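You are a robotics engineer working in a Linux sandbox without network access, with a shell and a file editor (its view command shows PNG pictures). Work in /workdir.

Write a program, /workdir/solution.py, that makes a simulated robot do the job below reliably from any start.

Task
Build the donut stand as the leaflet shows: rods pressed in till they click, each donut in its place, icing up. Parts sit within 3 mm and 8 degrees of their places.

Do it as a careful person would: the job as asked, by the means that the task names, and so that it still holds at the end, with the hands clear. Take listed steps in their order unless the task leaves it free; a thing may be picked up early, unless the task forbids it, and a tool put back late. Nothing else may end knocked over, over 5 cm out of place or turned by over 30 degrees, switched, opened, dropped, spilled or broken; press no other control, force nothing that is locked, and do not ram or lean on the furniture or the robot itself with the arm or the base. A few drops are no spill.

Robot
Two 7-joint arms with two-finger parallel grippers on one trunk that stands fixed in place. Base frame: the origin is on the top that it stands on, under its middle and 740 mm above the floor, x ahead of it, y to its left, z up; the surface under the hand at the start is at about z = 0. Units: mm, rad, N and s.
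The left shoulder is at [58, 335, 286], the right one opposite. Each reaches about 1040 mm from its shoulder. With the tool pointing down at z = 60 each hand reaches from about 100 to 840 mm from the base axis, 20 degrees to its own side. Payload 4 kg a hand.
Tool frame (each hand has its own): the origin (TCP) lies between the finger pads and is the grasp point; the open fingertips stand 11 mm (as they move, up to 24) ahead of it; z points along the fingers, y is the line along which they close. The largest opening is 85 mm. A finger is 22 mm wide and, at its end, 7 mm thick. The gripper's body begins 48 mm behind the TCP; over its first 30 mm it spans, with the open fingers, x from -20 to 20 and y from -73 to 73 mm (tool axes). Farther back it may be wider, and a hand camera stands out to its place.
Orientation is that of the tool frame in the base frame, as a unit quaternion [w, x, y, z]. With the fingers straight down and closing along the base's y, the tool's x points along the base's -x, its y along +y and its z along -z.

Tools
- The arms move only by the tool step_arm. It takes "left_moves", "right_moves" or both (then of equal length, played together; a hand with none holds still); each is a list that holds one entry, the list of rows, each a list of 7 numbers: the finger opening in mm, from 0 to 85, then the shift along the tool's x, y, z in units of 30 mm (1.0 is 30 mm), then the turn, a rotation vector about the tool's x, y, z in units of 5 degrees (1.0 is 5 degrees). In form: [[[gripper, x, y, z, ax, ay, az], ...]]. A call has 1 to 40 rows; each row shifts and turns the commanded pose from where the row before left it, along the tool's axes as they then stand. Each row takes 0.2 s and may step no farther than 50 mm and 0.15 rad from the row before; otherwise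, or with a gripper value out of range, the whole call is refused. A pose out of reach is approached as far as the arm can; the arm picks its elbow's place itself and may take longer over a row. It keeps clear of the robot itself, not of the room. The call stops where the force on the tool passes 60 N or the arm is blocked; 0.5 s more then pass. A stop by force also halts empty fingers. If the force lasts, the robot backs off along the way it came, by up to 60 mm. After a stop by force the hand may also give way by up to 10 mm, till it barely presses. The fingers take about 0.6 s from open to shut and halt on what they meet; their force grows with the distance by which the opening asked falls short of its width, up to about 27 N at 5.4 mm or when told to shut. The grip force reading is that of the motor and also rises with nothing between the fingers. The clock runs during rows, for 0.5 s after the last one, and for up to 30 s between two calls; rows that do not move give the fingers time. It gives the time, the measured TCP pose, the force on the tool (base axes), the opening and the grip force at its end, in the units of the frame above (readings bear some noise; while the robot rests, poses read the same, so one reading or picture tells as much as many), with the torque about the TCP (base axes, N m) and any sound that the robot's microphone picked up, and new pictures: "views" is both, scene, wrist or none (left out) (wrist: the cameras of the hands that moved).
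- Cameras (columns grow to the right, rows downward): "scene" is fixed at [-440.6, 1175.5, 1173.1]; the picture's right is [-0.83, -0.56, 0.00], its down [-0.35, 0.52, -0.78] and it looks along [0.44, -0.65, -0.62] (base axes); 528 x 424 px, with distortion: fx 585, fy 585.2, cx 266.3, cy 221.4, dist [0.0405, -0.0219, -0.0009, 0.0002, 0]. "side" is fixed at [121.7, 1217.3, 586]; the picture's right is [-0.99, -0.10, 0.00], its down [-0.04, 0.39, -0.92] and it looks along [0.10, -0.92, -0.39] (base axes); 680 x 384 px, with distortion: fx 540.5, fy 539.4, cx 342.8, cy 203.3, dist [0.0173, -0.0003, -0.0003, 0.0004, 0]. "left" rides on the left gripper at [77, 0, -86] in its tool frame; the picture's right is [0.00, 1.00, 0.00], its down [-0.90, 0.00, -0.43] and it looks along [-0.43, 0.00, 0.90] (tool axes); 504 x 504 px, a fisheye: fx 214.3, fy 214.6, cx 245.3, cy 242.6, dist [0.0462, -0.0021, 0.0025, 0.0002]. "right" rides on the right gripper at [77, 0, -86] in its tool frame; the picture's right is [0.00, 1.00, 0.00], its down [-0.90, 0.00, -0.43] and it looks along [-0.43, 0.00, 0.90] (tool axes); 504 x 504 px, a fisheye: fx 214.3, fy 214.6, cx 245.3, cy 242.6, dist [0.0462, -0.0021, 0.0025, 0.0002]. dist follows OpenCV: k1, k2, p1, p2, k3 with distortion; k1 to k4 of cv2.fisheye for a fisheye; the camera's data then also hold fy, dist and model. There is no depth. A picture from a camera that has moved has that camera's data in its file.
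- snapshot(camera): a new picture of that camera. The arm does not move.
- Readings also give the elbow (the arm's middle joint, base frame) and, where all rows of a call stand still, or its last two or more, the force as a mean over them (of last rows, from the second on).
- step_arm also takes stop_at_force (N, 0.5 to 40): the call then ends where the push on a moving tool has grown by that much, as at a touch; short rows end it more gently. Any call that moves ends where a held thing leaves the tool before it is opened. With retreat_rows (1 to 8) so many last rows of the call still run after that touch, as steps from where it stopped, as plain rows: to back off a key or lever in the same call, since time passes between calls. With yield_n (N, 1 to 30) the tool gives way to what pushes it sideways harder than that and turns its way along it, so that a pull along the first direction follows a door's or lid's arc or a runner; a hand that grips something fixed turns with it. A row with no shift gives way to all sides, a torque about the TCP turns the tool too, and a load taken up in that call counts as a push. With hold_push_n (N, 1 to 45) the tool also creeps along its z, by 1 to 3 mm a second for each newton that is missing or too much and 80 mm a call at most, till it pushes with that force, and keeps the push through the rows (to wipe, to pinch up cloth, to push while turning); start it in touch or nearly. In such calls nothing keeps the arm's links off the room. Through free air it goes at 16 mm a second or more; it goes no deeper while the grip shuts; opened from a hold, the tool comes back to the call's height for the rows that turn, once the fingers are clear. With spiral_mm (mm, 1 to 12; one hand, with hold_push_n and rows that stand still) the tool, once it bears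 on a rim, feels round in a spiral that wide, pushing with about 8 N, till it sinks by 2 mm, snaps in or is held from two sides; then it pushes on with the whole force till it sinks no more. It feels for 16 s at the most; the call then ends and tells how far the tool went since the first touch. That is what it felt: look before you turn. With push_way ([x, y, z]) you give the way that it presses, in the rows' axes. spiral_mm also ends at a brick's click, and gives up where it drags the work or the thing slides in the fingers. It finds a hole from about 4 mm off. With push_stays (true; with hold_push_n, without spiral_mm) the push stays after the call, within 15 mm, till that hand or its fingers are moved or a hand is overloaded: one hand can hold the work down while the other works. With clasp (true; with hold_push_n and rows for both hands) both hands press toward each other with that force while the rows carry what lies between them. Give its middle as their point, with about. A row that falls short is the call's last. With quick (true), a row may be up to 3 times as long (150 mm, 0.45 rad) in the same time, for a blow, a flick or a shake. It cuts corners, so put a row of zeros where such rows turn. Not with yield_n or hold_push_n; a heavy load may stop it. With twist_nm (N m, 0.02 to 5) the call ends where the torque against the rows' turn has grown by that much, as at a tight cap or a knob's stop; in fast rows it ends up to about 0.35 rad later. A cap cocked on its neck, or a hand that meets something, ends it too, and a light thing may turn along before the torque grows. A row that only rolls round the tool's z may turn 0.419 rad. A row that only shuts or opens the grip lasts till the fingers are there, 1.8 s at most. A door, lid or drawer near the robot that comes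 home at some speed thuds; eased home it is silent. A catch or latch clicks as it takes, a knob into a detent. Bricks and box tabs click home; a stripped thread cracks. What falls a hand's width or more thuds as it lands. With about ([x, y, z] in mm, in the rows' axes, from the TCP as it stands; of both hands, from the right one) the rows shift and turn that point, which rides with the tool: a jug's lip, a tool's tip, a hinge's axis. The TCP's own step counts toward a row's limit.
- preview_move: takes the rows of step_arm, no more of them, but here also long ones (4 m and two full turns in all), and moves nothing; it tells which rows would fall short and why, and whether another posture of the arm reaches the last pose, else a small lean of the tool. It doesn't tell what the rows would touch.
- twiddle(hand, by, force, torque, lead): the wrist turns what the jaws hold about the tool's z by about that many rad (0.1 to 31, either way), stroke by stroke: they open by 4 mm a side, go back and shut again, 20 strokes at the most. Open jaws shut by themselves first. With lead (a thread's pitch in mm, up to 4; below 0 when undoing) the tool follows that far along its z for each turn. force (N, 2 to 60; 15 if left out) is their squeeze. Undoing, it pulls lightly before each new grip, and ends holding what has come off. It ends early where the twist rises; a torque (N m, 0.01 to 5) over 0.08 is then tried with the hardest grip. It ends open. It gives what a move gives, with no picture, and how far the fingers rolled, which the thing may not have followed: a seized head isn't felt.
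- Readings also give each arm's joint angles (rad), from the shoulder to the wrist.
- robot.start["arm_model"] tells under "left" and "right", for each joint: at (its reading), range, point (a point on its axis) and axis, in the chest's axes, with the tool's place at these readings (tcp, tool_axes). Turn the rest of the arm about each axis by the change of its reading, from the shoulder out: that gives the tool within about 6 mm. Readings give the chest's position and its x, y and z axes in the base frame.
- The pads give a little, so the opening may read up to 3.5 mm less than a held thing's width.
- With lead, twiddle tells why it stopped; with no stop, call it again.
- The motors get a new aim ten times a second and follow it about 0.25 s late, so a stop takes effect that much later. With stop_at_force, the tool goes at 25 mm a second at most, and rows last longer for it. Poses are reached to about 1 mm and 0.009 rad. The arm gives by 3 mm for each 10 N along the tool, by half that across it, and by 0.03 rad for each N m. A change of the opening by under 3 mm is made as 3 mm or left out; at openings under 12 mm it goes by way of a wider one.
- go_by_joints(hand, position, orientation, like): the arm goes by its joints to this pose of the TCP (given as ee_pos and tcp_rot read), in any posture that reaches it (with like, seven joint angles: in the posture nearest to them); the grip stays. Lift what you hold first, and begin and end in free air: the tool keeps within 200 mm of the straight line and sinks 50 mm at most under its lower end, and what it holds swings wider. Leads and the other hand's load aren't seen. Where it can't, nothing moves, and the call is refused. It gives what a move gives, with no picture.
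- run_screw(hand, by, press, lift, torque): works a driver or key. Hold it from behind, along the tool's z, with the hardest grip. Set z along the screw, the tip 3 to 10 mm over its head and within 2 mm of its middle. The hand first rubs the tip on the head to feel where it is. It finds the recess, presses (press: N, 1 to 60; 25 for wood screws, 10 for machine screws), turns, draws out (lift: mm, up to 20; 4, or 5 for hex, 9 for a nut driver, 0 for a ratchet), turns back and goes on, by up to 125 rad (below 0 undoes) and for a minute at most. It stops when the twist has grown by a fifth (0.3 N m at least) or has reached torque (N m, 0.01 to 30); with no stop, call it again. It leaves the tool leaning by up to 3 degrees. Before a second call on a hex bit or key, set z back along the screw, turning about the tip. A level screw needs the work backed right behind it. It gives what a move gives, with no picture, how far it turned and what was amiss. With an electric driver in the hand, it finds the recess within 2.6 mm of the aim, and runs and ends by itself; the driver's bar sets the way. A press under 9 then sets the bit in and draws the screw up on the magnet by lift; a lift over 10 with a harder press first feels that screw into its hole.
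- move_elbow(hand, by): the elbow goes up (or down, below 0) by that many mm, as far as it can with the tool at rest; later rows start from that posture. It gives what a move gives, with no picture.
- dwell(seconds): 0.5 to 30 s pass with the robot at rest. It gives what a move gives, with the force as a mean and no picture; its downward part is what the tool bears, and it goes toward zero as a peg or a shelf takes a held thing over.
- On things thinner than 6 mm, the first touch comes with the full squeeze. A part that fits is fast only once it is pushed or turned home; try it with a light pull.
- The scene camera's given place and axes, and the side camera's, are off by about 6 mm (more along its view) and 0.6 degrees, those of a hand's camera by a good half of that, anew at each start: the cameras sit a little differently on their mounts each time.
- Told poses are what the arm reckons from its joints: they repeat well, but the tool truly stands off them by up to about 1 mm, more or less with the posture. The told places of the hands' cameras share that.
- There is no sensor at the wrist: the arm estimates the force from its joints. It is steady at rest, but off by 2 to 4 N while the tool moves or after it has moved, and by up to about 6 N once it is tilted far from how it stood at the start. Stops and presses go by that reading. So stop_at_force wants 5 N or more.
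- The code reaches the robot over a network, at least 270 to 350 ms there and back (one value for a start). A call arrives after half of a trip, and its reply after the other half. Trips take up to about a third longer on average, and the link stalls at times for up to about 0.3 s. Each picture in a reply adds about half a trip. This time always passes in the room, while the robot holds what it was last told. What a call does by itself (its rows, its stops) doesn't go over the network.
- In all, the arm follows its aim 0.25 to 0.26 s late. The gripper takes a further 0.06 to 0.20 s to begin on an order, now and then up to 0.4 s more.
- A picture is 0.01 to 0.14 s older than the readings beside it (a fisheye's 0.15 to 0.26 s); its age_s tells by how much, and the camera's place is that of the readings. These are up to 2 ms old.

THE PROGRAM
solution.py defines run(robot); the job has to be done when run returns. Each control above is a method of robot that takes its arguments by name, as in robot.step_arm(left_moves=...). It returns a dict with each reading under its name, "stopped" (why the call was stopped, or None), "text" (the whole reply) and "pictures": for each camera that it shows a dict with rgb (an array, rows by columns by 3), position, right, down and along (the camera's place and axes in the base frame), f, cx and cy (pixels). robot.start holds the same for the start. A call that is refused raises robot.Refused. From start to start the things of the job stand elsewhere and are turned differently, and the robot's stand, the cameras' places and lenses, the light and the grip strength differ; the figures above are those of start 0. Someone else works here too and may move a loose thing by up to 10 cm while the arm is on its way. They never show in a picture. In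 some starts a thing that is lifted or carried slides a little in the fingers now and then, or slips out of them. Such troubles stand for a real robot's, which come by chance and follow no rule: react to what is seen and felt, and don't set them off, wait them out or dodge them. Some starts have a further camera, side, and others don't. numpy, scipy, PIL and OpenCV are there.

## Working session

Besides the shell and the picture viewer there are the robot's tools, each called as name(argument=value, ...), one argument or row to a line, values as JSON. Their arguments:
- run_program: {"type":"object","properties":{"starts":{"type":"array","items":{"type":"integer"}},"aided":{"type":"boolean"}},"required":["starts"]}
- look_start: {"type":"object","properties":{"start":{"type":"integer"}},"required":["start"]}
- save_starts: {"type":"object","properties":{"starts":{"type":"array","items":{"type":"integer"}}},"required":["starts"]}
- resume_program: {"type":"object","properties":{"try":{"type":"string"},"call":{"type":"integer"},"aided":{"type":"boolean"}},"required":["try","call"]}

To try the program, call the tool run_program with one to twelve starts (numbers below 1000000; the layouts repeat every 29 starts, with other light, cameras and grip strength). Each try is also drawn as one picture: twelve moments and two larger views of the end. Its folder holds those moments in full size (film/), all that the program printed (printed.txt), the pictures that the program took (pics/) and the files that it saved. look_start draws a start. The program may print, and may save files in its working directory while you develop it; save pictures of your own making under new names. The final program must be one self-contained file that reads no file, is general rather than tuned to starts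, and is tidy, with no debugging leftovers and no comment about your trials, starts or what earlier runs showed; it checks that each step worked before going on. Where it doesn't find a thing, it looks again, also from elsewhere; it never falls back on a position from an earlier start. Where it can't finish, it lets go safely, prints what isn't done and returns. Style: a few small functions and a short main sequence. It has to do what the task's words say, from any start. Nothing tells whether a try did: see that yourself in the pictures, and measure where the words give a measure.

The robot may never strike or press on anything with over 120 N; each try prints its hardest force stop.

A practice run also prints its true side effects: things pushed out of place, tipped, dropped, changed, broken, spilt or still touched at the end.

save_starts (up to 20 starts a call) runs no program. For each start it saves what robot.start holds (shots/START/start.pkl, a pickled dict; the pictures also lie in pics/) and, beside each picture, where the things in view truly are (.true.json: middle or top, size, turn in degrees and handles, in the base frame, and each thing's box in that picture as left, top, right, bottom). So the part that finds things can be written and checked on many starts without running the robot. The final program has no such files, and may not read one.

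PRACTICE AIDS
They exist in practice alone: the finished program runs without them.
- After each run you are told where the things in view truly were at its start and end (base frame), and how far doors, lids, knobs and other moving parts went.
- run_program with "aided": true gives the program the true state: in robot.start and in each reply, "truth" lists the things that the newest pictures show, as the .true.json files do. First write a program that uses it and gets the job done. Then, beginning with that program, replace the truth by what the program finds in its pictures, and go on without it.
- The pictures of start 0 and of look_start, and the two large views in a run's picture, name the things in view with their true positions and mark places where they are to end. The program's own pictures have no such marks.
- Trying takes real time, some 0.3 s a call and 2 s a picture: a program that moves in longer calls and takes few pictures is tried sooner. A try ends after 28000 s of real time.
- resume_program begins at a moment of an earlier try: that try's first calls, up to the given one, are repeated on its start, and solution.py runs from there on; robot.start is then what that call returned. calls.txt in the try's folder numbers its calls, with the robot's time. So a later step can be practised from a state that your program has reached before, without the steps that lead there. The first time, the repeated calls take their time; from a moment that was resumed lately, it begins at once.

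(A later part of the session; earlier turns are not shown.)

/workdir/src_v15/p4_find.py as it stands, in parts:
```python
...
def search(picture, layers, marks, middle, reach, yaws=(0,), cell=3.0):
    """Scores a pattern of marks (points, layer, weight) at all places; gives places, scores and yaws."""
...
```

run_program(
  starts=[154,158,159,161,164,165,166,167],
  aided=true,
)

```text
start 154: the program ran to its end; ended at 1133 s after 534 calls; force stops 0; side effects: none; picture: runs/064_start154/film.png
truly, at the start (base frame, mm): marble base middle [268.0, -34.0, 12.0], turned -159.0 degrees; oak disc middle [353.0, -244.0, 26.0], turned -87.0 degrees; strawberry ring donut middle [300.0, 306.0, 18.0], turned -132.0 degrees; vanilla ring donut middle [378.0, 302.0, 18.0], turned -85.0 degrees; chocolate ring donut middle [221.0, 310.0, 18.0], turned -38.0 degrees; horseshoe finial middle [284.0, -252.0, 52.0], turned -87.0 degrees; oak disc middle [357.0, -319.0, 26.0], turned -87.0 degrees; chocolate ring donut middle [216.0, 231.0, 18.0], turned 150.0 degrees; strawberry ring donut middle [295.0, 227.0, 18.0], turned -163.0 degrees; vanilla ring donut middle [374.0, 223.0, 18.0], turned -116.0 degrees; strawberry ring donut middle [291.0, 148.0, 18.0], turned -69.0 degrees; trophy finial middle [287.0, -322.0, 51.0], turned -87.0 degrees; oak disc middle [360.0, -394.0, 26.0], turned -87.0 degrees; vanilla ring donut middle [370.0, 144.0, 18.0], turned 119.0 degrees; chocolate ring donut middle [212.0, 152.0, 18.0], turned 166.0 degrees; rose finial middle [290.0, -392.0, 51.0], turned -87.0 degrees
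truly, at the end (base frame, mm): marble base middle [268.0, -34.0, 12.0], turned -159.0 degrees; oak disc middle [353.0, -243.0, 26.0], turned -88.0 degrees; strawberry ring donut middle [300.0, 306.0, 18.0], turned -132.0 degrees; vanilla ring donut middle [378.0, 302.0, 18.0], turned -85.0 degrees; chocolate ring donut middle [221.0, 310.0, 18.0], turned -38.0 degrees; horseshoe finial middle [284.0, -252.0, 52.0], turned -87.0 degrees; oak disc middle [357.0, -319.0, 26.0], turned -87.0 degrees; chocolate ring donut middle [216.0, 231.0, 18.0], turned 150.0 degrees; strawberry ring donut middle [295.0, 227.0, 18.0], turned -163.0 degrees; vanilla ring donut middle [374.0, 223.0, 18.0], turned -116.0 degrees; strawberry ring donut middle [291.0, 148.0, 18.0], turned -69.0 degrees; trophy finial middle [287.0, -322.0, 51.0], turned -87.0 degrees; oak disc middle [360.0, -394.0, 26.0], turned -87.0 degrees; vanilla ring donut middle [370.0, 144.0, 18.0], turned 119.0 degrees; chocolate ring donut middle [212.0, 152.0, 18.0], turned 166.0 degrees; rose finial middle [290.0, -392.0, 51.0], turned -87.0 degrees
The medium rod (left): forced drop.
The medium rod (left): it did not click.
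The long rod (middle): forced drop.
The long rod (middle): it did not click.
The short rod (right): forced drop.
The donut stand is built.

start 158: the program ran to its end; ended at 1333 s after 591 calls; force stops 0; side effects: none; picture: runs/064_start158/film.png
truly, at the start (base frame, mm): marble base middle [278.0, -55.0, 12.0], turned -33.0 degrees; oak disc middle [285.0, -263.0, 26.0], turned -83.0 degrees; strawberry ring donut middle [311.0, 320.0, 18.0], turned -129.0 degrees; vanilla ring donut middle [390.0, 319.0, 18.0], turned -82.0 degrees; chocolate ring donut middle [232.0, 320.0, 18.0], turned -35.0 degrees; horseshoe finial middle [216.0, -276.0, 52.0], turned -83.0 degrees; oak disc middle [293.0, -337.0, 26.0], turned -83.0 degrees; chocolate ring donut middle [232.0, 241.0, 18.0], turned 153.0 degrees; strawberry ring donut middle [311.0, 241.0, 18.0], turned -160.0 degrees; vanilla ring donut middle [390.0, 240.0, 18.0], turned -113.0 degrees; strawberry ring donut middle [310.0, 162.0, 18.0], turned -66.0 degrees; trophy finial middle [224.0, -345.0, 51.0], turned -83.0 degrees; oak disc middle [302.0, -412.0, 26.0], turned -83.0 degrees; vanilla ring donut middle [389.0, 161.0, 18.0], turned 122.0 degrees; chocolate ring donut middle [231.0, 162.0, 18.0], turned 169.0 degrees; rose finial middle [232.0, -415.0, 51.0], turned -83.0 degrees
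truly, at the end (base frame, mm): marble base middle [278.0, -55.0, 12.0], turned -33.0 degrees; oak disc middle [285.0, -263.0, 26.0], turned -83.0 degrees; strawberry ring donut middle [311.0, 320.0, 18.0], turned -129.0 degrees; vanilla ring donut middle [390.0, 319.0, 18.0], turned -82.0 degrees; chocolate ring donut middle [232.0, 320.0, 18.0], turned -35.0 degrees; horseshoe finial middle [216.0, -276.0, 52.0], turned -83.0 degrees; oak disc middle [293.0, -337.0, 26.0], turned -83.0 degrees; chocolate ring donut middle [232.0, 241.0, 18.0], turned 153.0 degrees; strawberry ring donut middle [311.0, 241.0, 18.0], turned -160.0 degrees; vanilla ring donut middle [390.0, 240.0, 18.0], turned -113.0 degrees; strawberry ring donut middle [310.0, 162.0, 18.0], turned -66.0 degrees; trophy finial middle [224.0, -345.0, 51.0], turned -83.0 degrees; oak disc middle [302.0, -412.0, 26.0], turned -83.0 degrees; vanilla ring donut middle [389.0, 161.0, 18.0], turned 122.0 degrees; chocolate ring donut middle [231.0, 162.0, 18.0], turned 169.0 degrees; rose finial middle [232.0, -415.0, 51.0], turned -83.0 degrees
The medium rod (left): forced drop.
The medium rod (left): it slipped out of the fingers.
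The medium rod (left): it did not click.
The long rod (middle): forced drop.
The short rod (right): forced drop.
The short rod (right): it did not click.
The donut stand is built.

start 159: the program ran to its end; ended at 992 s after 353 calls; force stops 0; side effects: none; picture: runs/064_start159/film.png
truly, at the start (base frame, mm): marble base middle [238.0, 34.0, 12.0], turned 83.0 degrees; oak disc middle [318.0, -201.0, 26.0], turned -95.0 degrees; strawberry ring donut middle [311.0, 422.0, 18.0], turned -130.0 degrees; vanilla ring donut middle [390.0, 421.0, 18.0], turned -83.0 degrees; chocolate ring donut middle [232.0, 423.0, 18.0], turned -36.0 degrees; horseshoe finial middle [247.0, -200.0, 52.0], turned -95.0 degrees; oak disc middle [311.0, -276.0, 26.0], turned -95.0 degrees; chocolate ring donut middle [231.0, 344.0, 18.0], turned 152.0 degrees; strawberry ring donut middle [310.0, 343.0, 18.0], turned -161.0 degrees; vanilla ring donut middle [389.0, 342.0, 18.0], turned -114.0 degrees; strawberry ring donut middle [310.0, 264.0, 18.0], turned -67.0 degrees; trophy finial middle [241.0, -269.0, 51.0], turned -95.0 degrees; oak disc middle [304.0, -350.0, 26.0], turned -95.0 degrees; vanilla ring donut middle [389.0, 263.0, 18.0], turned 121.0 degrees; chocolate ring donut middle [231.0, 265.0, 18.0], turned 168.0 degrees; rose finial middle [235.0, -339.0, 51.0], turned -95.0 degrees
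truly, at the end (base frame, mm): marble base middle [238.0, 34.0, 12.0], turned 83.0 degrees; oak disc middle [318.0, -201.0, 26.0], turned -95.0 degrees; strawberry ring donut middle [311.0, 422.0, 18.0], turned -130.0 degrees; vanilla ring donut middle [390.0, 421.0, 18.0], turned -83.0 degrees; chocolate ring donut middle [232.0, 423.0, 18.0], turned -36.0 degrees; horseshoe finial middle [247.0, -200.0, 52.0], turned -95.0 degrees; oak disc middle [311.0, -276.0, 26.0], turned -95.0 degrees; chocolate ring donut middle [231.0, 344.0, 18.0], turned 152.0 degrees; strawberry ring donut middle [310.0, 343.0, 18.0], turned -161.0 degrees; vanilla ring donut middle [389.0, 342.0, 18.0], turned -114.0 degrees; strawberry ring donut middle [310.0, 264.0, 18.0], turned -67.0 degrees; trophy finial middle [241.0, -269.0, 51.0], turned -95.0 degrees; oak disc middle [304.0, -350.0, 26.0], turned -95.0 degrees; vanilla ring donut middle [389.0, 263.0, 18.0], turned 121.0 degrees; chocolate ring donut middle [231.0, 265.0, 18.0], turned 168.0 degrees; rose finial middle [235.0, -339.0, 51.0], turned -95.0 degrees
The medium rod (left): forced drop.
The medium rod (left): it does not come free.
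The medium rod (left): it is not to be seen, or no hand has room at it.
The medium rod (left): it is not to be seen, or no hand has room at it.
The medium rod (left): it is not to be seen, or no hand has room at it.
GAVE UP medium rod
The donut stand is built.

start 161: the program ran to its end; ended at 1278 s after 550 calls; force stops 0; side effects: none; picture: runs/064_start161/film.png
truly, at the start (base frame, mm): marble base middle [247.0, 30.0, 12.0], turned 165.0 degrees; oak disc middle [297.0, -200.0, 26.0], turned -76.0 degrees; strawberry ring donut middle [282.0, 387.0, 18.0], turned -124.0 degrees; vanilla ring donut middle [361.0, 394.0, 18.0], turned -77.0 degrees; chocolate ring donut middle [203.0, 380.0, 18.0], turned -30.0 degrees; horseshoe finial middle [230.0, -222.0, 52.0], turned -76.0 degrees; oak disc middle [315.0, -273.0, 26.0], turned -76.0 degrees; chocolate ring donut middle [210.0, 302.0, 18.0], turned 158.0 degrees; strawberry ring donut middle [289.0, 308.0, 18.0], turned -155.0 degrees; vanilla ring donut middle [367.0, 315.0, 18.0], turned -108.0 degrees; strawberry ring donut middle [295.0, 230.0, 18.0], turned -61.0 degrees; trophy finial middle [247.0, -289.0, 51.0], turned -76.0 degrees; oak disc middle [333.0, -345.0, 26.0], turned -76.0 degrees; vanilla ring donut middle [374.0, 236.0, 18.0], turned 127.0 degrees; chocolate ring donut middle [217.0, 223.0, 18.0], turned 174.0 degrees; rose finial middle [264.0, -358.0, 51.0], turned -76.0 degrees
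truly, at the end (base frame, mm): marble base middle [247.0, 30.0, 12.0], turned 165.0 degrees; oak disc middle [297.0, -200.0, 26.0], turned -76.0 degrees; strawberry ring donut middle [282.0, 387.0, 18.0], turned -124.0 degrees; vanilla ring donut middle [361.0, 394.0, 18.0], turned -77.0 degrees; chocolate ring donut middle [203.0, 380.0, 18.0], turned -30.0 degrees; horseshoe finial middle [230.0, -222.0, 52.0], turned -76.0 degrees; oak disc middle [315.0, -273.0, 26.0], turned -76.0 degrees; chocolate ring donut middle [210.0, 302.0, 18.0], turned 158.0 degrees; strawberry ring donut middle [289.0, 308.0, 18.0], turned -155.0 degrees; vanilla ring donut middle [367.0, 315.0, 18.0], turned -108.0 degrees; strawberry ring donut middle [295.0, 230.0, 18.0], turned -61.0 degrees; trophy finial middle [247.0, -289.0, 51.0], turned -76.0 degrees; oak disc middle [333.0, -345.0, 26.0], turned -76.0 degrees; vanilla ring donut middle [374.0, 236.0, 18.0], turned 127.0 degrees; chocolate ring donut middle [217.0, 223.0, 18.0], turned 174.0 degrees; rose finial middle [264.0, -358.0, 51.0], turned -76.0 degrees
The medium rod (left): forced drop.
The long rod (middle): forced drop.
The long rod (middle): it does not stand where it was sought.
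The short rod (right): forced drop.
The short rod (right): it did not click.
The donut stand is built.

start 164: the program ran to its end; ended at 1193 s after 570 calls; force stops 0; side effects: none; picture: runs/064_start164/film.png
truly, at the start (base frame, mm): marble base middle [221.0, -9.0, 12.0], turned 53.0 degrees; oak disc middle [358.0, -239.0, 26.0], turned -92.0 degrees; strawberry ring donut middle [320.0, 364.0, 18.0], turned -129.0 degrees; vanilla ring donut middle [399.0, 364.0, 18.0], turned -82.0 degrees; chocolate ring donut middle [241.0, 364.0, 18.0], turned -35.0 degrees; horseshoe finial middle [288.0, -242.0, 52.0], turned -92.0 degrees; oak disc middle [356.0, -314.0, 26.0], turned -92.0 degrees; chocolate ring donut middle [241.0, 285.0, 18.0], turned 153.0 degrees; strawberry ring donut middle [320.0, 285.0, 18.0], turned -160.0 degrees; vanilla ring donut middle [399.0, 285.0, 18.0], turned -113.0 degrees; strawberry ring donut middle [320.0, 206.0, 18.0], turned -66.0 degrees; trophy finial middle [286.0, -312.0, 51.0], turned -92.0 degrees; oak disc middle [354.0, -389.0, 26.0], turned -92.0 degrees; vanilla ring donut middle [399.0, 206.0, 18.0], turned 122.0 degrees; chocolate ring donut middle [241.0, 206.0, 18.0], turned 169.0 degrees; rose finial middle [284.0, -382.0, 51.0], turned -92.0 degrees
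truly, at the end (base frame, mm): marble base middle [221.0, -9.0, 12.0], turned 53.0 degrees; oak disc middle [358.0, -240.0, 26.0], turned -92.0 degrees; strawberry ring donut middle [320.0, 364.0, 18.0], turned -129.0 degrees; vanilla ring donut middle [399.0, 364.0, 18.0], turned -82.0 degrees; chocolate ring donut middle [241.0, 364.0, 18.0], turned -35.0 degrees; horseshoe finial middle [288.0, -242.0, 52.0], turned -92.0 degrees; oak disc middle [356.0, -314.0, 26.0], turned -92.0 degrees; chocolate ring donut middle [241.0, 285.0, 18.0], turned 153.0 degrees; strawberry ring donut middle [320.0, 285.0, 18.0], turned -160.0 degrees; vanilla ring donut middle [399.0, 285.0, 18.0], turned -113.0 degrees; strawberry ring donut middle [320.0, 206.0, 18.0], turned -66.0 degrees; trophy finial middle [286.0, -312.0, 51.0], turned -92.0 degrees; oak disc middle [354.0, -389.0, 26.0], turned -92.0 degrees; vanilla ring donut middle [399.0, 206.0, 18.0], turned 122.0 degrees; chocolate ring donut middle [241.0, 206.0, 18.0], turned 169.0 degrees; rose finial middle [284.0, -382.0, 51.0], turned -92.0 degrees
The medium rod (left): forced drop.
The long rod (middle): forced drop.
The short rod (right): forced drop.
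The short rod (right): it did not click.
The short rod (right): the hands do not get together.
The short rod (right): it did not click.
The donut stand is built.

start 165: the program ran to its end; ended at 971 s after 448 calls; force stops 0; side effects: none; picture: runs/064_start165/film.png
truly, at the start (base frame, mm): marble base middle [324.0, -117.0, 12.0], turned -81.0 degrees; oak disc middle [342.0, -360.0, 26.0], turned -88.0 degrees; strawberry ring donut middle [308.0, 271.0, 18.0], turned -128.0 degrees; vanilla ring donut middle [387.0, 272.0, 18.0], turned -81.0 degrees; chocolate ring donut middle [229.0, 271.0, 18.0], turned -34.0 degrees; horseshoe finial middle [272.0, -367.0, 52.0], turned -88.0 degrees; oak disc middle [345.0, -435.0, 26.0], turned -88.0 degrees; chocolate ring donut middle [230.0, 192.0, 18.0], turned 154.0 degrees; strawberry ring donut middle [309.0, 192.0, 18.0], turned -159.0 degrees; vanilla ring donut middle [388.0, 193.0, 18.0], turned -112.0 degrees; strawberry ring donut middle [310.0, 113.0, 18.0], turned -65.0 degrees; trophy finial middle [275.0, -437.0, 51.0], turned -88.0 degrees; oak disc middle [347.0, -510.0, 26.0], turned -88.0 degrees; vanilla ring donut middle [389.0, 114.0, 18.0], turned 123.0 degrees; chocolate ring donut middle [231.0, 113.0, 18.0], turned 170.0 degrees; rose finial middle [277.0, -507.0, 51.0], turned -88.0 degrees
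truly, at the end (base frame, mm): marble base middle [324.0, -117.0, 12.0], turned -81.0 degrees; oak disc middle [342.0, -360.0, 26.0], turned -88.0 degrees; strawberry ring donut middle [308.0, 271.0, 18.0], turned -128.0 degrees; vanilla ring donut middle [387.0, 272.0, 18.0], turned -81.0 degrees; chocolate ring donut middle [229.0, 271.0, 18.0], turned -34.0 degrees; horseshoe finial middle [272.0, -367.0, 52.0], turned -88.0 degrees; oak disc middle [345.0, -435.0, 26.0], turned -88.0 degrees; chocolate ring donut middle [230.0, 192.0, 18.0], turned 154.0 degrees; strawberry ring donut middle [309.0, 192.0, 18.0], turned -159.0 degrees; vanilla ring donut middle [388.0, 193.0, 18.0], turned -112.0 degrees; strawberry ring donut middle [310.0, 113.0, 18.0], turned -65.0 degrees; trophy finial middle [275.0, -437.0, 51.0], turned -88.0 degrees; oak disc middle [347.0, -510.0, 26.0], turned -88.0 degrees; vanilla ring donut middle [389.0, 114.0, 18.0], turned 123.0 degrees; chocolate ring donut middle [231.0, 113.0, 18.0], turned 170.0 degrees; rose finial middle [277.0, -508.0, 51.0], turned -88.0 degrees
The medium rod (left): forced drop.
The medium rod (left): it did not click.
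The long rod (middle): forced drop.
The short rod (right): forced drop.
The donut stand is built.

start 166: the program ran to its end; ended at 1421 s after 658 calls; force stops 0; side effects: none; picture: runs/064_start166/film.png
truly, at the start (base frame, mm): marble base middle [290.0, 42.0, 12.0], turned -89.0 degrees; oak disc middle [327.0, -200.0, 26.0], turned -109.0 degrees; strawberry ring donut middle [292.0, 424.0, 18.0], turned -131.0 degrees; vanilla ring donut middle [371.0, 421.0, 18.0], turned -84.0 degrees; chocolate ring donut middle [213.0, 428.0, 18.0], turned -37.0 degrees; horseshoe finial middle [259.0, -182.0, 52.0], turned -109.0 degrees; oak disc middle [303.0, -271.0, 26.0], turned -109.0 degrees; chocolate ring donut middle [210.0, 349.0, 18.0], turned 151.0 degrees; strawberry ring donut middle [289.0, 346.0, 18.0], turned -162.0 degrees; vanilla ring donut middle [368.0, 342.0, 18.0], turned -115.0 degrees; strawberry ring donut middle [286.0, 267.0, 18.0], turned -68.0 degrees; trophy finial middle [237.0, -249.0, 51.0], turned -109.0 degrees; oak disc middle [279.0, -342.0, 26.0], turned -109.0 degrees; vanilla ring donut middle [365.0, 263.0, 18.0], turned 120.0 degrees; chocolate ring donut middle [207.0, 270.0, 18.0], turned 167.0 degrees; rose finial middle [214.0, -315.0, 51.0], turned -109.0 degrees
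truly, at the end (base frame, mm): marble base middle [274.0, 47.0, 12.0], turned -96.0 degrees; oak disc middle [326.0, -200.0, 26.0], turned -108.0 degrees; strawberry ring donut middle [292.0, 424.0, 18.0], turned -131.0 degrees; vanilla ring donut middle [371.0, 421.0, 18.0], turned -84.0 degrees; chocolate ring donut middle [213.0, 428.0, 18.0], turned -37.0 degrees; horseshoe finial middle [181.0, -163.0, 22.0], turned -122.0 degrees; oak disc middle [303.0, -271.0, 26.0], turned -109.0 degrees; chocolate ring donut middle [210.0, 349.0, 18.0], turned 151.0 degrees; strawberry ring donut middle [289.0, 346.0, 18.0], turned -162.0 degrees; vanilla ring donut middle [368.0, 342.0, 18.0], turned -115.0 degrees; strawberry ring donut middle [286.0, 267.0, 18.0], turned -68.0 degrees; trophy finial middle [237.0, -248.0, 51.0], turned -109.0 degrees; oak disc middle [279.0, -342.0, 26.0], turned -109.0 degrees; vanilla ring donut middle [365.0, 263.0, 18.0], turned 120.0 degrees; chocolate ring donut middle [207.0, 270.0, 18.0], turned 167.0 degrees; rose finial middle [214.0, -315.0, 51.0], turned -109.0 degrees
The medium rod (left): forced drop.
The medium rod (left): the fingers missed it.
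The long rod (middle): something heavy hangs on it.
The long rod (middle): forced drop.
The long rod (middle): it did not click.
The short rod (right): forced drop.
The short rod (right): it did not click.
The donut stand is built.

start 167: the program ran to its end; ended at 1075 s after 469 calls; force stops 0; side effects: none; picture: runs/064_start167/film.png
truly, at the start (base frame, mm): marble base middle [245.0, 35.0, 12.0], turned -20.0 degrees; oak disc middle [311.0, -171.0, 26.0], turned -107.0 degrees; strawberry ring donut middle [290.0, 404.0, 18.0], turned -134.0 degrees; vanilla ring donut middle [369.0, 397.0, 18.0], turned -87.0 degrees; chocolate ring donut middle [212.0, 410.0, 18.0], turned -40.0 degrees; horseshoe finial middle [243.0, -155.0, 52.0], turned -107.0 degrees; oak disc middle [289.0, -242.0, 26.0], turned -107.0 degrees; chocolate ring donut middle [205.0, 332.0, 18.0], turned 148.0 degrees; strawberry ring donut middle [284.0, 325.0, 18.0], turned -165.0 degrees; vanilla ring donut middle [362.0, 318.0, 18.0], turned -118.0 degrees; strawberry ring donut middle [277.0, 246.0, 18.0], turned -71.0 degrees; trophy finial middle [222.0, -222.0, 51.0], turned -107.0 degrees; oak disc middle [266.0, -314.0, 26.0], turned -107.0 degrees; vanilla ring donut middle [356.0, 240.0, 18.0], turned 117.0 degrees; chocolate ring donut middle [198.0, 253.0, 18.0], turned 164.0 degrees; rose finial middle [201.0, -289.0, 51.0], turned -107.0 degrees
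truly, at the end (base frame, mm): marble base middle [245.0, 35.0, 12.0], turned -20.0 degrees; oak disc middle [311.0, -171.0, 26.0], turned -107.0 degrees; strawberry ring donut middle [290.0, 404.0, 18.0], turned -134.0 degrees; vanilla ring donut middle [369.0, 397.0, 18.0], turned -87.0 degrees; chocolate ring donut middle [212.0, 410.0, 18.0], turned -40.0 degrees; horseshoe finial middle [242.0, -154.0, 52.0], turned -108.0 degrees; oak disc middle [289.0, -242.0, 26.0], turned -107.0 degrees; chocolate ring donut middle [205.0, 332.0, 18.0], turned 148.0 degrees; strawberry ring donut middle [284.0, 325.0, 18.0], turned -165.0 degrees; vanilla ring donut middle [362.0, 318.0, 18.0], turned -118.0 degrees; strawberry ring donut middle [277.0, 246.0, 18.0], turned -71.0 degrees; trophy finial middle [222.0, -222.0, 51.0], turned -107.0 degrees; oak disc middle [266.0, -314.0, 26.0], turned -107.0 degrees; vanilla ring donut middle [356.0, 240.0, 18.0], turned 117.0 degrees; chocolate ring donut middle [198.0, 253.0, 18.0], turned 164.0 degrees; rose finial middle [201.0, -289.0, 51.0], turned -107.0 degrees
The medium rod (left): forced drop.
The medium rod (left): it did not click.
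The long rod (middle): forced drop.
The short rod (right): forced drop.
The short rod (right): it is not to be seen, or no hand has room at it.
The short rod (right): it is not to be seen, or no hand has room at it.
The short rod (right): it is not to be seen, or no hand has room at it.
The short rod (right): it is not to be seen, or no hand has room at it.
GAVE UP short rod
The donut stand is built.
```

```bash
cd /workdir && for s in 159 167 166; do echo == $s; grep -v " \. \|picture" runs/064_start$s/log.txt | sed -n '5,200p' | cut -c1-150 | grep -v "tried\|touch \|foot \|base \[\|pressed\|set " | awk -v s=$s '{n=substr($1,2)+0; if (s==159 || (s==167 && n>340) || (s==166 && n<330)) print}' | head -48; done
```

```text
== 159
#65 t191 stock [315.00 -277.18 264.00] 19
#65 t191 STEP 0 medium rod left
#65 t191 take medium rod right 0 8 140 0.67
#71 t211 rack [-3.78 0.88 0.73] 0.99
#77 t221 grip 8.10 38.40 [-0.55 0.07 0.70]
#83 t237 FORCED [288.60 -142.10 307.30]
#83 t237 TROUBLE forced drop
#91 t265 rack [1.50 1.33 -0.08] 0.93
#91 t265 stock [311.22 -276.30 264.73] 19
#104 t294 stray medium rod 0.57 [281.48 -203.91 24.26] [0.10 0.99 -0.02] 177.18
#104 t294 take medium rod right 0 0 270 1.42
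#112 t327 drag [-4.68 -44.76 0.00] [0.00 0.40 4.60] [-4.89 -45.36 -7.67]
#126 t351 stray medium rod 0.62 [276.25 -243.72 24.29] [-0.10 -0.99 -0.02] 174.02
#126 t351 take medium rod right -20 0 90 0.88
#134 t390 drag [-4.55 -44.77 0.00] [-0.30 -0.90 0.90] [-4.88 -45.47 -8.94]
#148 t421 stray medium rod 0.64 [272.92 -280.42 25.22] [0.10 0.99 0.02] 173.46
#148 t421 take medium rod right 20 0 90 1.51
#157 t453 drag [4.42 44.78 0.00] [0.10 -2.50 4.70] [5.84 45.00 -4.43]
#171 t476 stray medium rod 0.62 [275.10 -243.62 23.38] [-0.10 -0.99 0.02] 175.77
#171 t476 take medium rod right -20 0 90 0.90
#179 t514 drag [-4.59 -44.77 0.00] [0.50 -0.40 1.70] [-5.20 -44.97 -8.48]
#193 t546 stray medium rod 0.64 [270.43 -280.94 24.53] [0.10 0.99 0.02] 15.83
#193 t546 take medium rod right 20 0 90 1.94
#202 t578 drag [4.50 44.77 0.00] [-1.30 -1.40 5.80] [5.83 45.43 -2.95]
#216 t602 stray medium rod 0.57 [275.12 -238.83 23.66] [-0.10 -0.99 -0.03] -5.99
#216 t602 TROUBLE it does not come free
#224 t635 rack [0.30 -0.06 0.05] 0.97
#224 t635 stock [311.22 -276.30 264.73] 19
#237 t662 stray medium rod 0.61 [274.69 -236.75 24.19] [-0.11 -0.99 0.01] 167.70
#237 t662 take medium rod right -20 0 90 0.71
#245 t702 drag [-4.83 -44.74 0.00] [-0.60 -0.30 1.10] [-5.50 -43.19 -8.20]
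#259 t733 stray medium rod 0.64 [271.19 -272.16 25.17] [0.10 0.99 0.01] 174.18
#259 t733 take medium rod right -20 0 90 1.69
#267 t773 drag [-4.60 -44.76 0.00] [0.60 -1.20 2.10] [-5.11 -45.24 -7.92]
#280 t792 stray medium rod 0.58 [266.33 -309.66 22.68] [0.11 0.99 -0.00] -5.15
#280 t792 take medium rod right -20 0 270 1.31
#289 t820 drag [4.77 44.75 0.00] [-0.20 -1.00 2.40] [7.02 44.76 -2.09]
#303 t839 stray medium rod 0.61 [265.73 -288.08 23.79] [0.11 0.99 0.01] 175.09
#303 t839 TROUBLE it is not to be seen, or no hand has room at it
#311 t870 rack [0.14 0.18 0.02] 0.96
#311 t870 stock [311.22 -276.30 264.73] 19
#323 t895 stray medium rod 0.53 [265.24 -288.37 23.76] [-0.11 -0.99 -0.02] 174.87
#323 t895 TROUBLE it is not to be seen, or no hand has room at it
#331 t923 rack [0.67 0.05 -0.00] 0.92
#331 t923 stock [311.22 -276.30 264.73] 16
#339 t951 rack [1.54 1.43 -0.05] 0.94
#339 t951 stock [311.22 -276.30 264.73] 19
#351 t979 stray medium rod 0.56 [265.32 -287.33 23.47] [-0.11 -0.99 0.03] -11.03
== 167
#341 t743 rack [-0.21 0.38 -0.04] 1.00
#347 t752 grip 8.10 32.80 [-0.19 -0.45 0.70]
#353 t760 FORCED [361.50 -106.90 281.50]
#353 t760 TROUBLE forced drop
#361 t782 rack [1.62 0.27 0.01] 0.90
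#361 t782 stock [288.27 -242.02 252.82] 19
#374 t810 stray short rod 0.33 [257.16 -161.25 24.45] [-0.69 -0.72 0.00] 136.55
#374 t810 TROUBLE it is not to be seen, or no hand has room at it
#382 t844 rack [0.46 0.27 -0.06] 0.94
#382 t844 stock [288.27 -242.02 252.82] 19
#395 t871 stray short rod 0.33 [256.46 -161.79 26.29] [-0.69 -0.73 -0.00] -43.51
#395 t871 take short rod right 35 0 0 0.83
#403 t901 drag [-30.96 -32.65 0.00] [-0.40 2.50 3.40] [-31.03 -32.31 -7.99]
#417 t924 stray short rod 0.35 [233.65 -186.18 24.66] [-0.70 -0.72 0.01] -44.39
#417 t924 TROUBLE it is not to be seen, or no hand has room at it
#425 t955 rack [0.77 0.26 -0.03] 0.95
#425 t955 stock [288.27 -242.02 252.82] 19
#438 t979 stray short rod 0.33 [234.82 -184.95 24.93] [0.69 0.72 -0.01] -43.35
#438 t979 TROUBLE it is not to be seen, or no hand has room at it
#446 t1007 rack [0.03 -0.25 -0.04] 0.95
#446 t1007 stock [288.27 -242.02 252.82] 16
#454 t1034 rack [1.80 0.44 0.03] 0.92
#454 t1034 stock [288.27 -242.02 252.82] 19
#467 t1061 stray short rod 0.34 [234.42 -185.02 25.31] [-0.69 -0.72 0.01] -43.86
#467 t1061 TROUBLE it is not to be seen, or no hand has room at it
#468 t1068 GAVE UP short rod
== 166
#65 t193 stock [306.00 -267.18 252.00] 19
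#65 t193 STEP 0 medium rod left
#65 t193 take medium rod right 0 8 320 0.68
#71 t210 rack [-3.21 -2.84 -0.89] 1.00
#77 t220 grip 8.10 43.20 [0.16 -0.96 -0.20]
#83 t229 FORCED [341.20 -135.20 308.30]
#83 t229 TROUBLE forced drop
#91 t254 rack [0.14 1.04 -0.06] 0.95
#91 t254 stock [302.79 -270.02 251.11] 19
#103 t280 stray medium rod 0.37 [509.07 -63.33 3.17] [-0.49 0.87 0.03] 28.64
#103 t280 take medium rod right 90 8 180 0.74
#116 t308 grip 0.00 34.50 [0.30 0.30 0.72]
#117 t310 TROUBLE the fingers missed it
#126 t334 rack [0.99 -0.97 -0.04] 0.97
#126 t334 stock [302.79 -270.02 251.11] 19
#138 t359 stray medium rod 0.34 [494.33 -71.72 3.58] [0.49 -0.87 -0.00] -150.69
#138 t359 take medium rod right 0 0 270 1.19
#146 t394 drag [-5.31 44.69 0.00] [0.90 -1.80 -0.70] [-5.41 45.85 -8.60]
#159 t421 stray medium rod 0.34 [493.96 -71.34 2.89] [0.49 -0.87 0.01] -150.64
#159 t421 take medium rod right 90 8 180 0.76
#172 t447 grip 8.10 42.90 [-0.50 -0.20 -0.08]
#184 t478 felt end -0.25 40
#189 t487 passed 8.10 42.80 [-1.40 2.60 1.00] [2.50 0.30 -1.40]
#195 t501 REFUSED go_by_joints it found no way there; nothing moved
#216 t534 STEP 1 long rod middle
#216 t534 take long rod right 0 8 20 0.43
#223 t555 rack [0.14 -0.71 -0.08] 1.00
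#229 t565 grip 8.10 43.10 [0.20 -0.17 0.50]
#232 t570 TROUBLE something heavy hangs on it
#241 t596 rack [0.13 1.65 -0.09] 0.95
#241 t596 stock [302.93 -270.73 251.03] 19
#254 t622 stray long rod -0.23 [329.00 -286.00 26.58] [-0.14 0.99 -0.10] -145.69
#266 t642 stray long rod -0.13 [141.01 -725.12 4.93] [1.00 -0.05 0.01] -93.99
#277 t661 stray long rod 0.28 [340.94 -358.33 83.50] [0.01 -0.00 -1.00] -133.02
#277 t661 take long rod right 0 8 200 0.44
#283 t674 rack [1.20 -0.15 -0.02] 1.00
#284 t674 lean 0.64 [-0.71 -0.40 0.00]
#290 t684 grip 7.60 42.70 [-0.26 -0.10 0.50]
#296 t693 FORCED [303.20 -186.50 333.30]
#296 t693 TROUBLE forced drop
#304 t720 rack [-0.23 0.11 -0.14] 0.91
#304 t720 stock [304.12 -270.88 251.01] 19
#317 t746 stray long rod 0.63 [185.02 -142.24 20.35] [0.95 -0.21 0.24] 92.59
#317 t746 take long rod left 90 8 180 0.68
```

```bash
cd /workdir && grep -B22 -A3 "TROUBLE the hands" runs/064_start164/log.txt | cut -c1-260
```

```text
#388 t828  . step l 265.7 76.0 271.2 F 0.5 1.0 -2.3 w 7.70 24.50 -1.2 -0.4 -1.7 1.9 -0.4 1.3 1.1 e678 
#389 t829  . step l 266.1 76.6 316.4 F 0.7 -0.3 -0.8 w 7.70 25.40 -1.1 -0.3 -1.6 1.7 -0.3 1.4 1.1 e686 
#390 t829 REFUSED go_by_joints it found no way there; nothing moved
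#391 t829  . preview every row is in reach
#392 t832  . step l 419.6 280.4 379.3 F 1.4 0.9 -0.4 w 7.70 25.20 -2.0 -0.5 -1.5 1.5 -0.5 1.7 0.5 e657 
#393 t834  . step r 150.2 -819.9 350.0 F -0.4 0.6 0.7 w 35.60 0.10 -1.4 0.4 0.1 1.1 -0.0 1.6 0.2 e665 
#394 t840  . go_b r 429.7 -89.5 320.5 F 1.0 -2.4 0.8 w 35.60 0.10 0.5 0.3 -0.1 1.4 0.0 1.4 1.0 e685 
#395 t840  . preview every row is in reach
#396 t840 REFUSED go_by_joints it found no way there; nothing moved
#397 t840  . preview left hand would fall short: row 15 (row 15: joint 1, 6 at its end (1 is at the shoulder); short by 6.0 mm and 0.07 rad; another posture of the arm reaches the last pose)
#398 t840 REFUSED go_by_joints it found no way there; nothing moved
#399 t840  . preview every row is in reach
#400 t842  . step l 419.4 280.2 379.4 F 1.2 0.7 -0.3 w 7.70 25.30 -2.0 -0.5 -1.5 1.5 -0.5 1.7 0.5 e658 
#401 t842 REFUSED go_by_joints it found no way there; nothing moved
#402 t842 REFUSED go_by_joints it found no way there; nothing moved
#403 t842  . preview every row is in reach
#404 t844  . step l 419.4 280.2 379.4 F 1.2 0.7 -0.3 w 7.70 25.30 -2.0 -0.5 -1.5 1.5 -0.5 1.7 0.5 e658 
#405 t844  . preview left hand would fall short: row 15 (row 15: joint 1, 6 at its end (1 is at the shoulder); short by 6.0 mm and 0.07 rad; another posture of the arm reaches the last pose)
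#406 t844 REFUSED go_by_joints it found no way there; nothing moved
#407 t844  . preview every row is in reach
#408 t846  . step l 419.4 280.2 379.4 F 1.2 0.7 -0.3 w 7.70 24.70 -2.0 -0.5 -1.5 1.5 -0.5 1.7 0.5 e658 
#409 t846 REFUSED go_by_joints it found no way there; nothing moved
#409 t846 TROUBLE the hands do not get together
#410 t852  . go_b r 149.8 -819.9 349.9 F -0.8 0.8 1.6 w 35.60 0.10 -1.4 0.4 0.1 1.1 -0.0 1.6 0.2 e665 
#411 t854  . step l 419.4 280.2 379.4 F 1.2 0.7 -0.3 w 7.70 24.50 -2.0 -0.5 -1.5 1.5 -0.5 1.7 0.5 e658 
#411 t854 set 100 0.82
```

```bash
cd /workdir && grep "go_b\|take\|REFUSED" runs/064_start164/log.txt | awk '{n=substr($1,2)+0; if (n>360 && n<392) print}' | cut -c1-170; for r in 054 057 058 059 060 062 063 064; do echo $r $(cat runs/${r}_*/log.txt | grep -c "REFUSED go_by") $(cat runs/${r}_*/log.txt | grep -c "\. go_b"); done
python3 - <<'E'
import glob,re,collections
import numpy as np
# posture before each go_by_joints: refused or not
st=collections.defaultdict(lambda:[0,0])
for f in glob.glob('/workdir/runs/0[56]*/log.txt'):
    last={}; side=None; prevref=False
    for l in open(f):
        m=re.search(r' \. (\w+) (\w) .* w \S+ \S+ (\S+) (\S+) (\S+) (\S+) (\S+) (\S+) (\S+) e',l)
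        if m:
            s=m[2]
            if m[1]=='go_b' and s in last and not prevref: st[last[s]][0]+=1
            if m[1]=='go_b': prevref=False
            q=[float(m[k]) for k in range(3,6)]
            last[s]=('b<0' if q[1]<0 else 'b>0', round(abs(q[2])*2)/2); side=s
        elif 'REFUSED go_by' in l and side in last and not prevref: st[last[side]][1]+=1; prevref=True
for k in sorted(st): print(k,st[k])
E
```

```text
#376 t808 take short rod left 0 8 40 0.46
#378 t814  . go_b l 265.9 76.1 315.9 F -0.8 -0.3 -1.1 w 37.60 0.10 -1.1 -0.3 -1.6 1.7 -0.3 1.4 1.1 e686 
#390 t829 REFUSED go_by_joints it found no way there; nothing moved
054 5 505
057 49 855
058 26 791
059 5 436
060 18 986
062 20 584
063 10 834
064 20 653
('b<0', 0.0) [665, 0]
('b<0', 0.5) [9, 0]
('b<0', 1.0) [100, 1]
('b<0', 1.5) [136, 40]
('b<0', 2.0) [22, 0]
('b<0', 2.5) [1, 0]
('b>0', 0.0) [5219, 56]
('b>0', 0.5) [826, 33]
('b>0', 1.0) [660, 73]
('b>0', 1.5) [357, 8]
('b>0', 2.0) [23, 0]
('b>0', 2.5) [3, 0]
```

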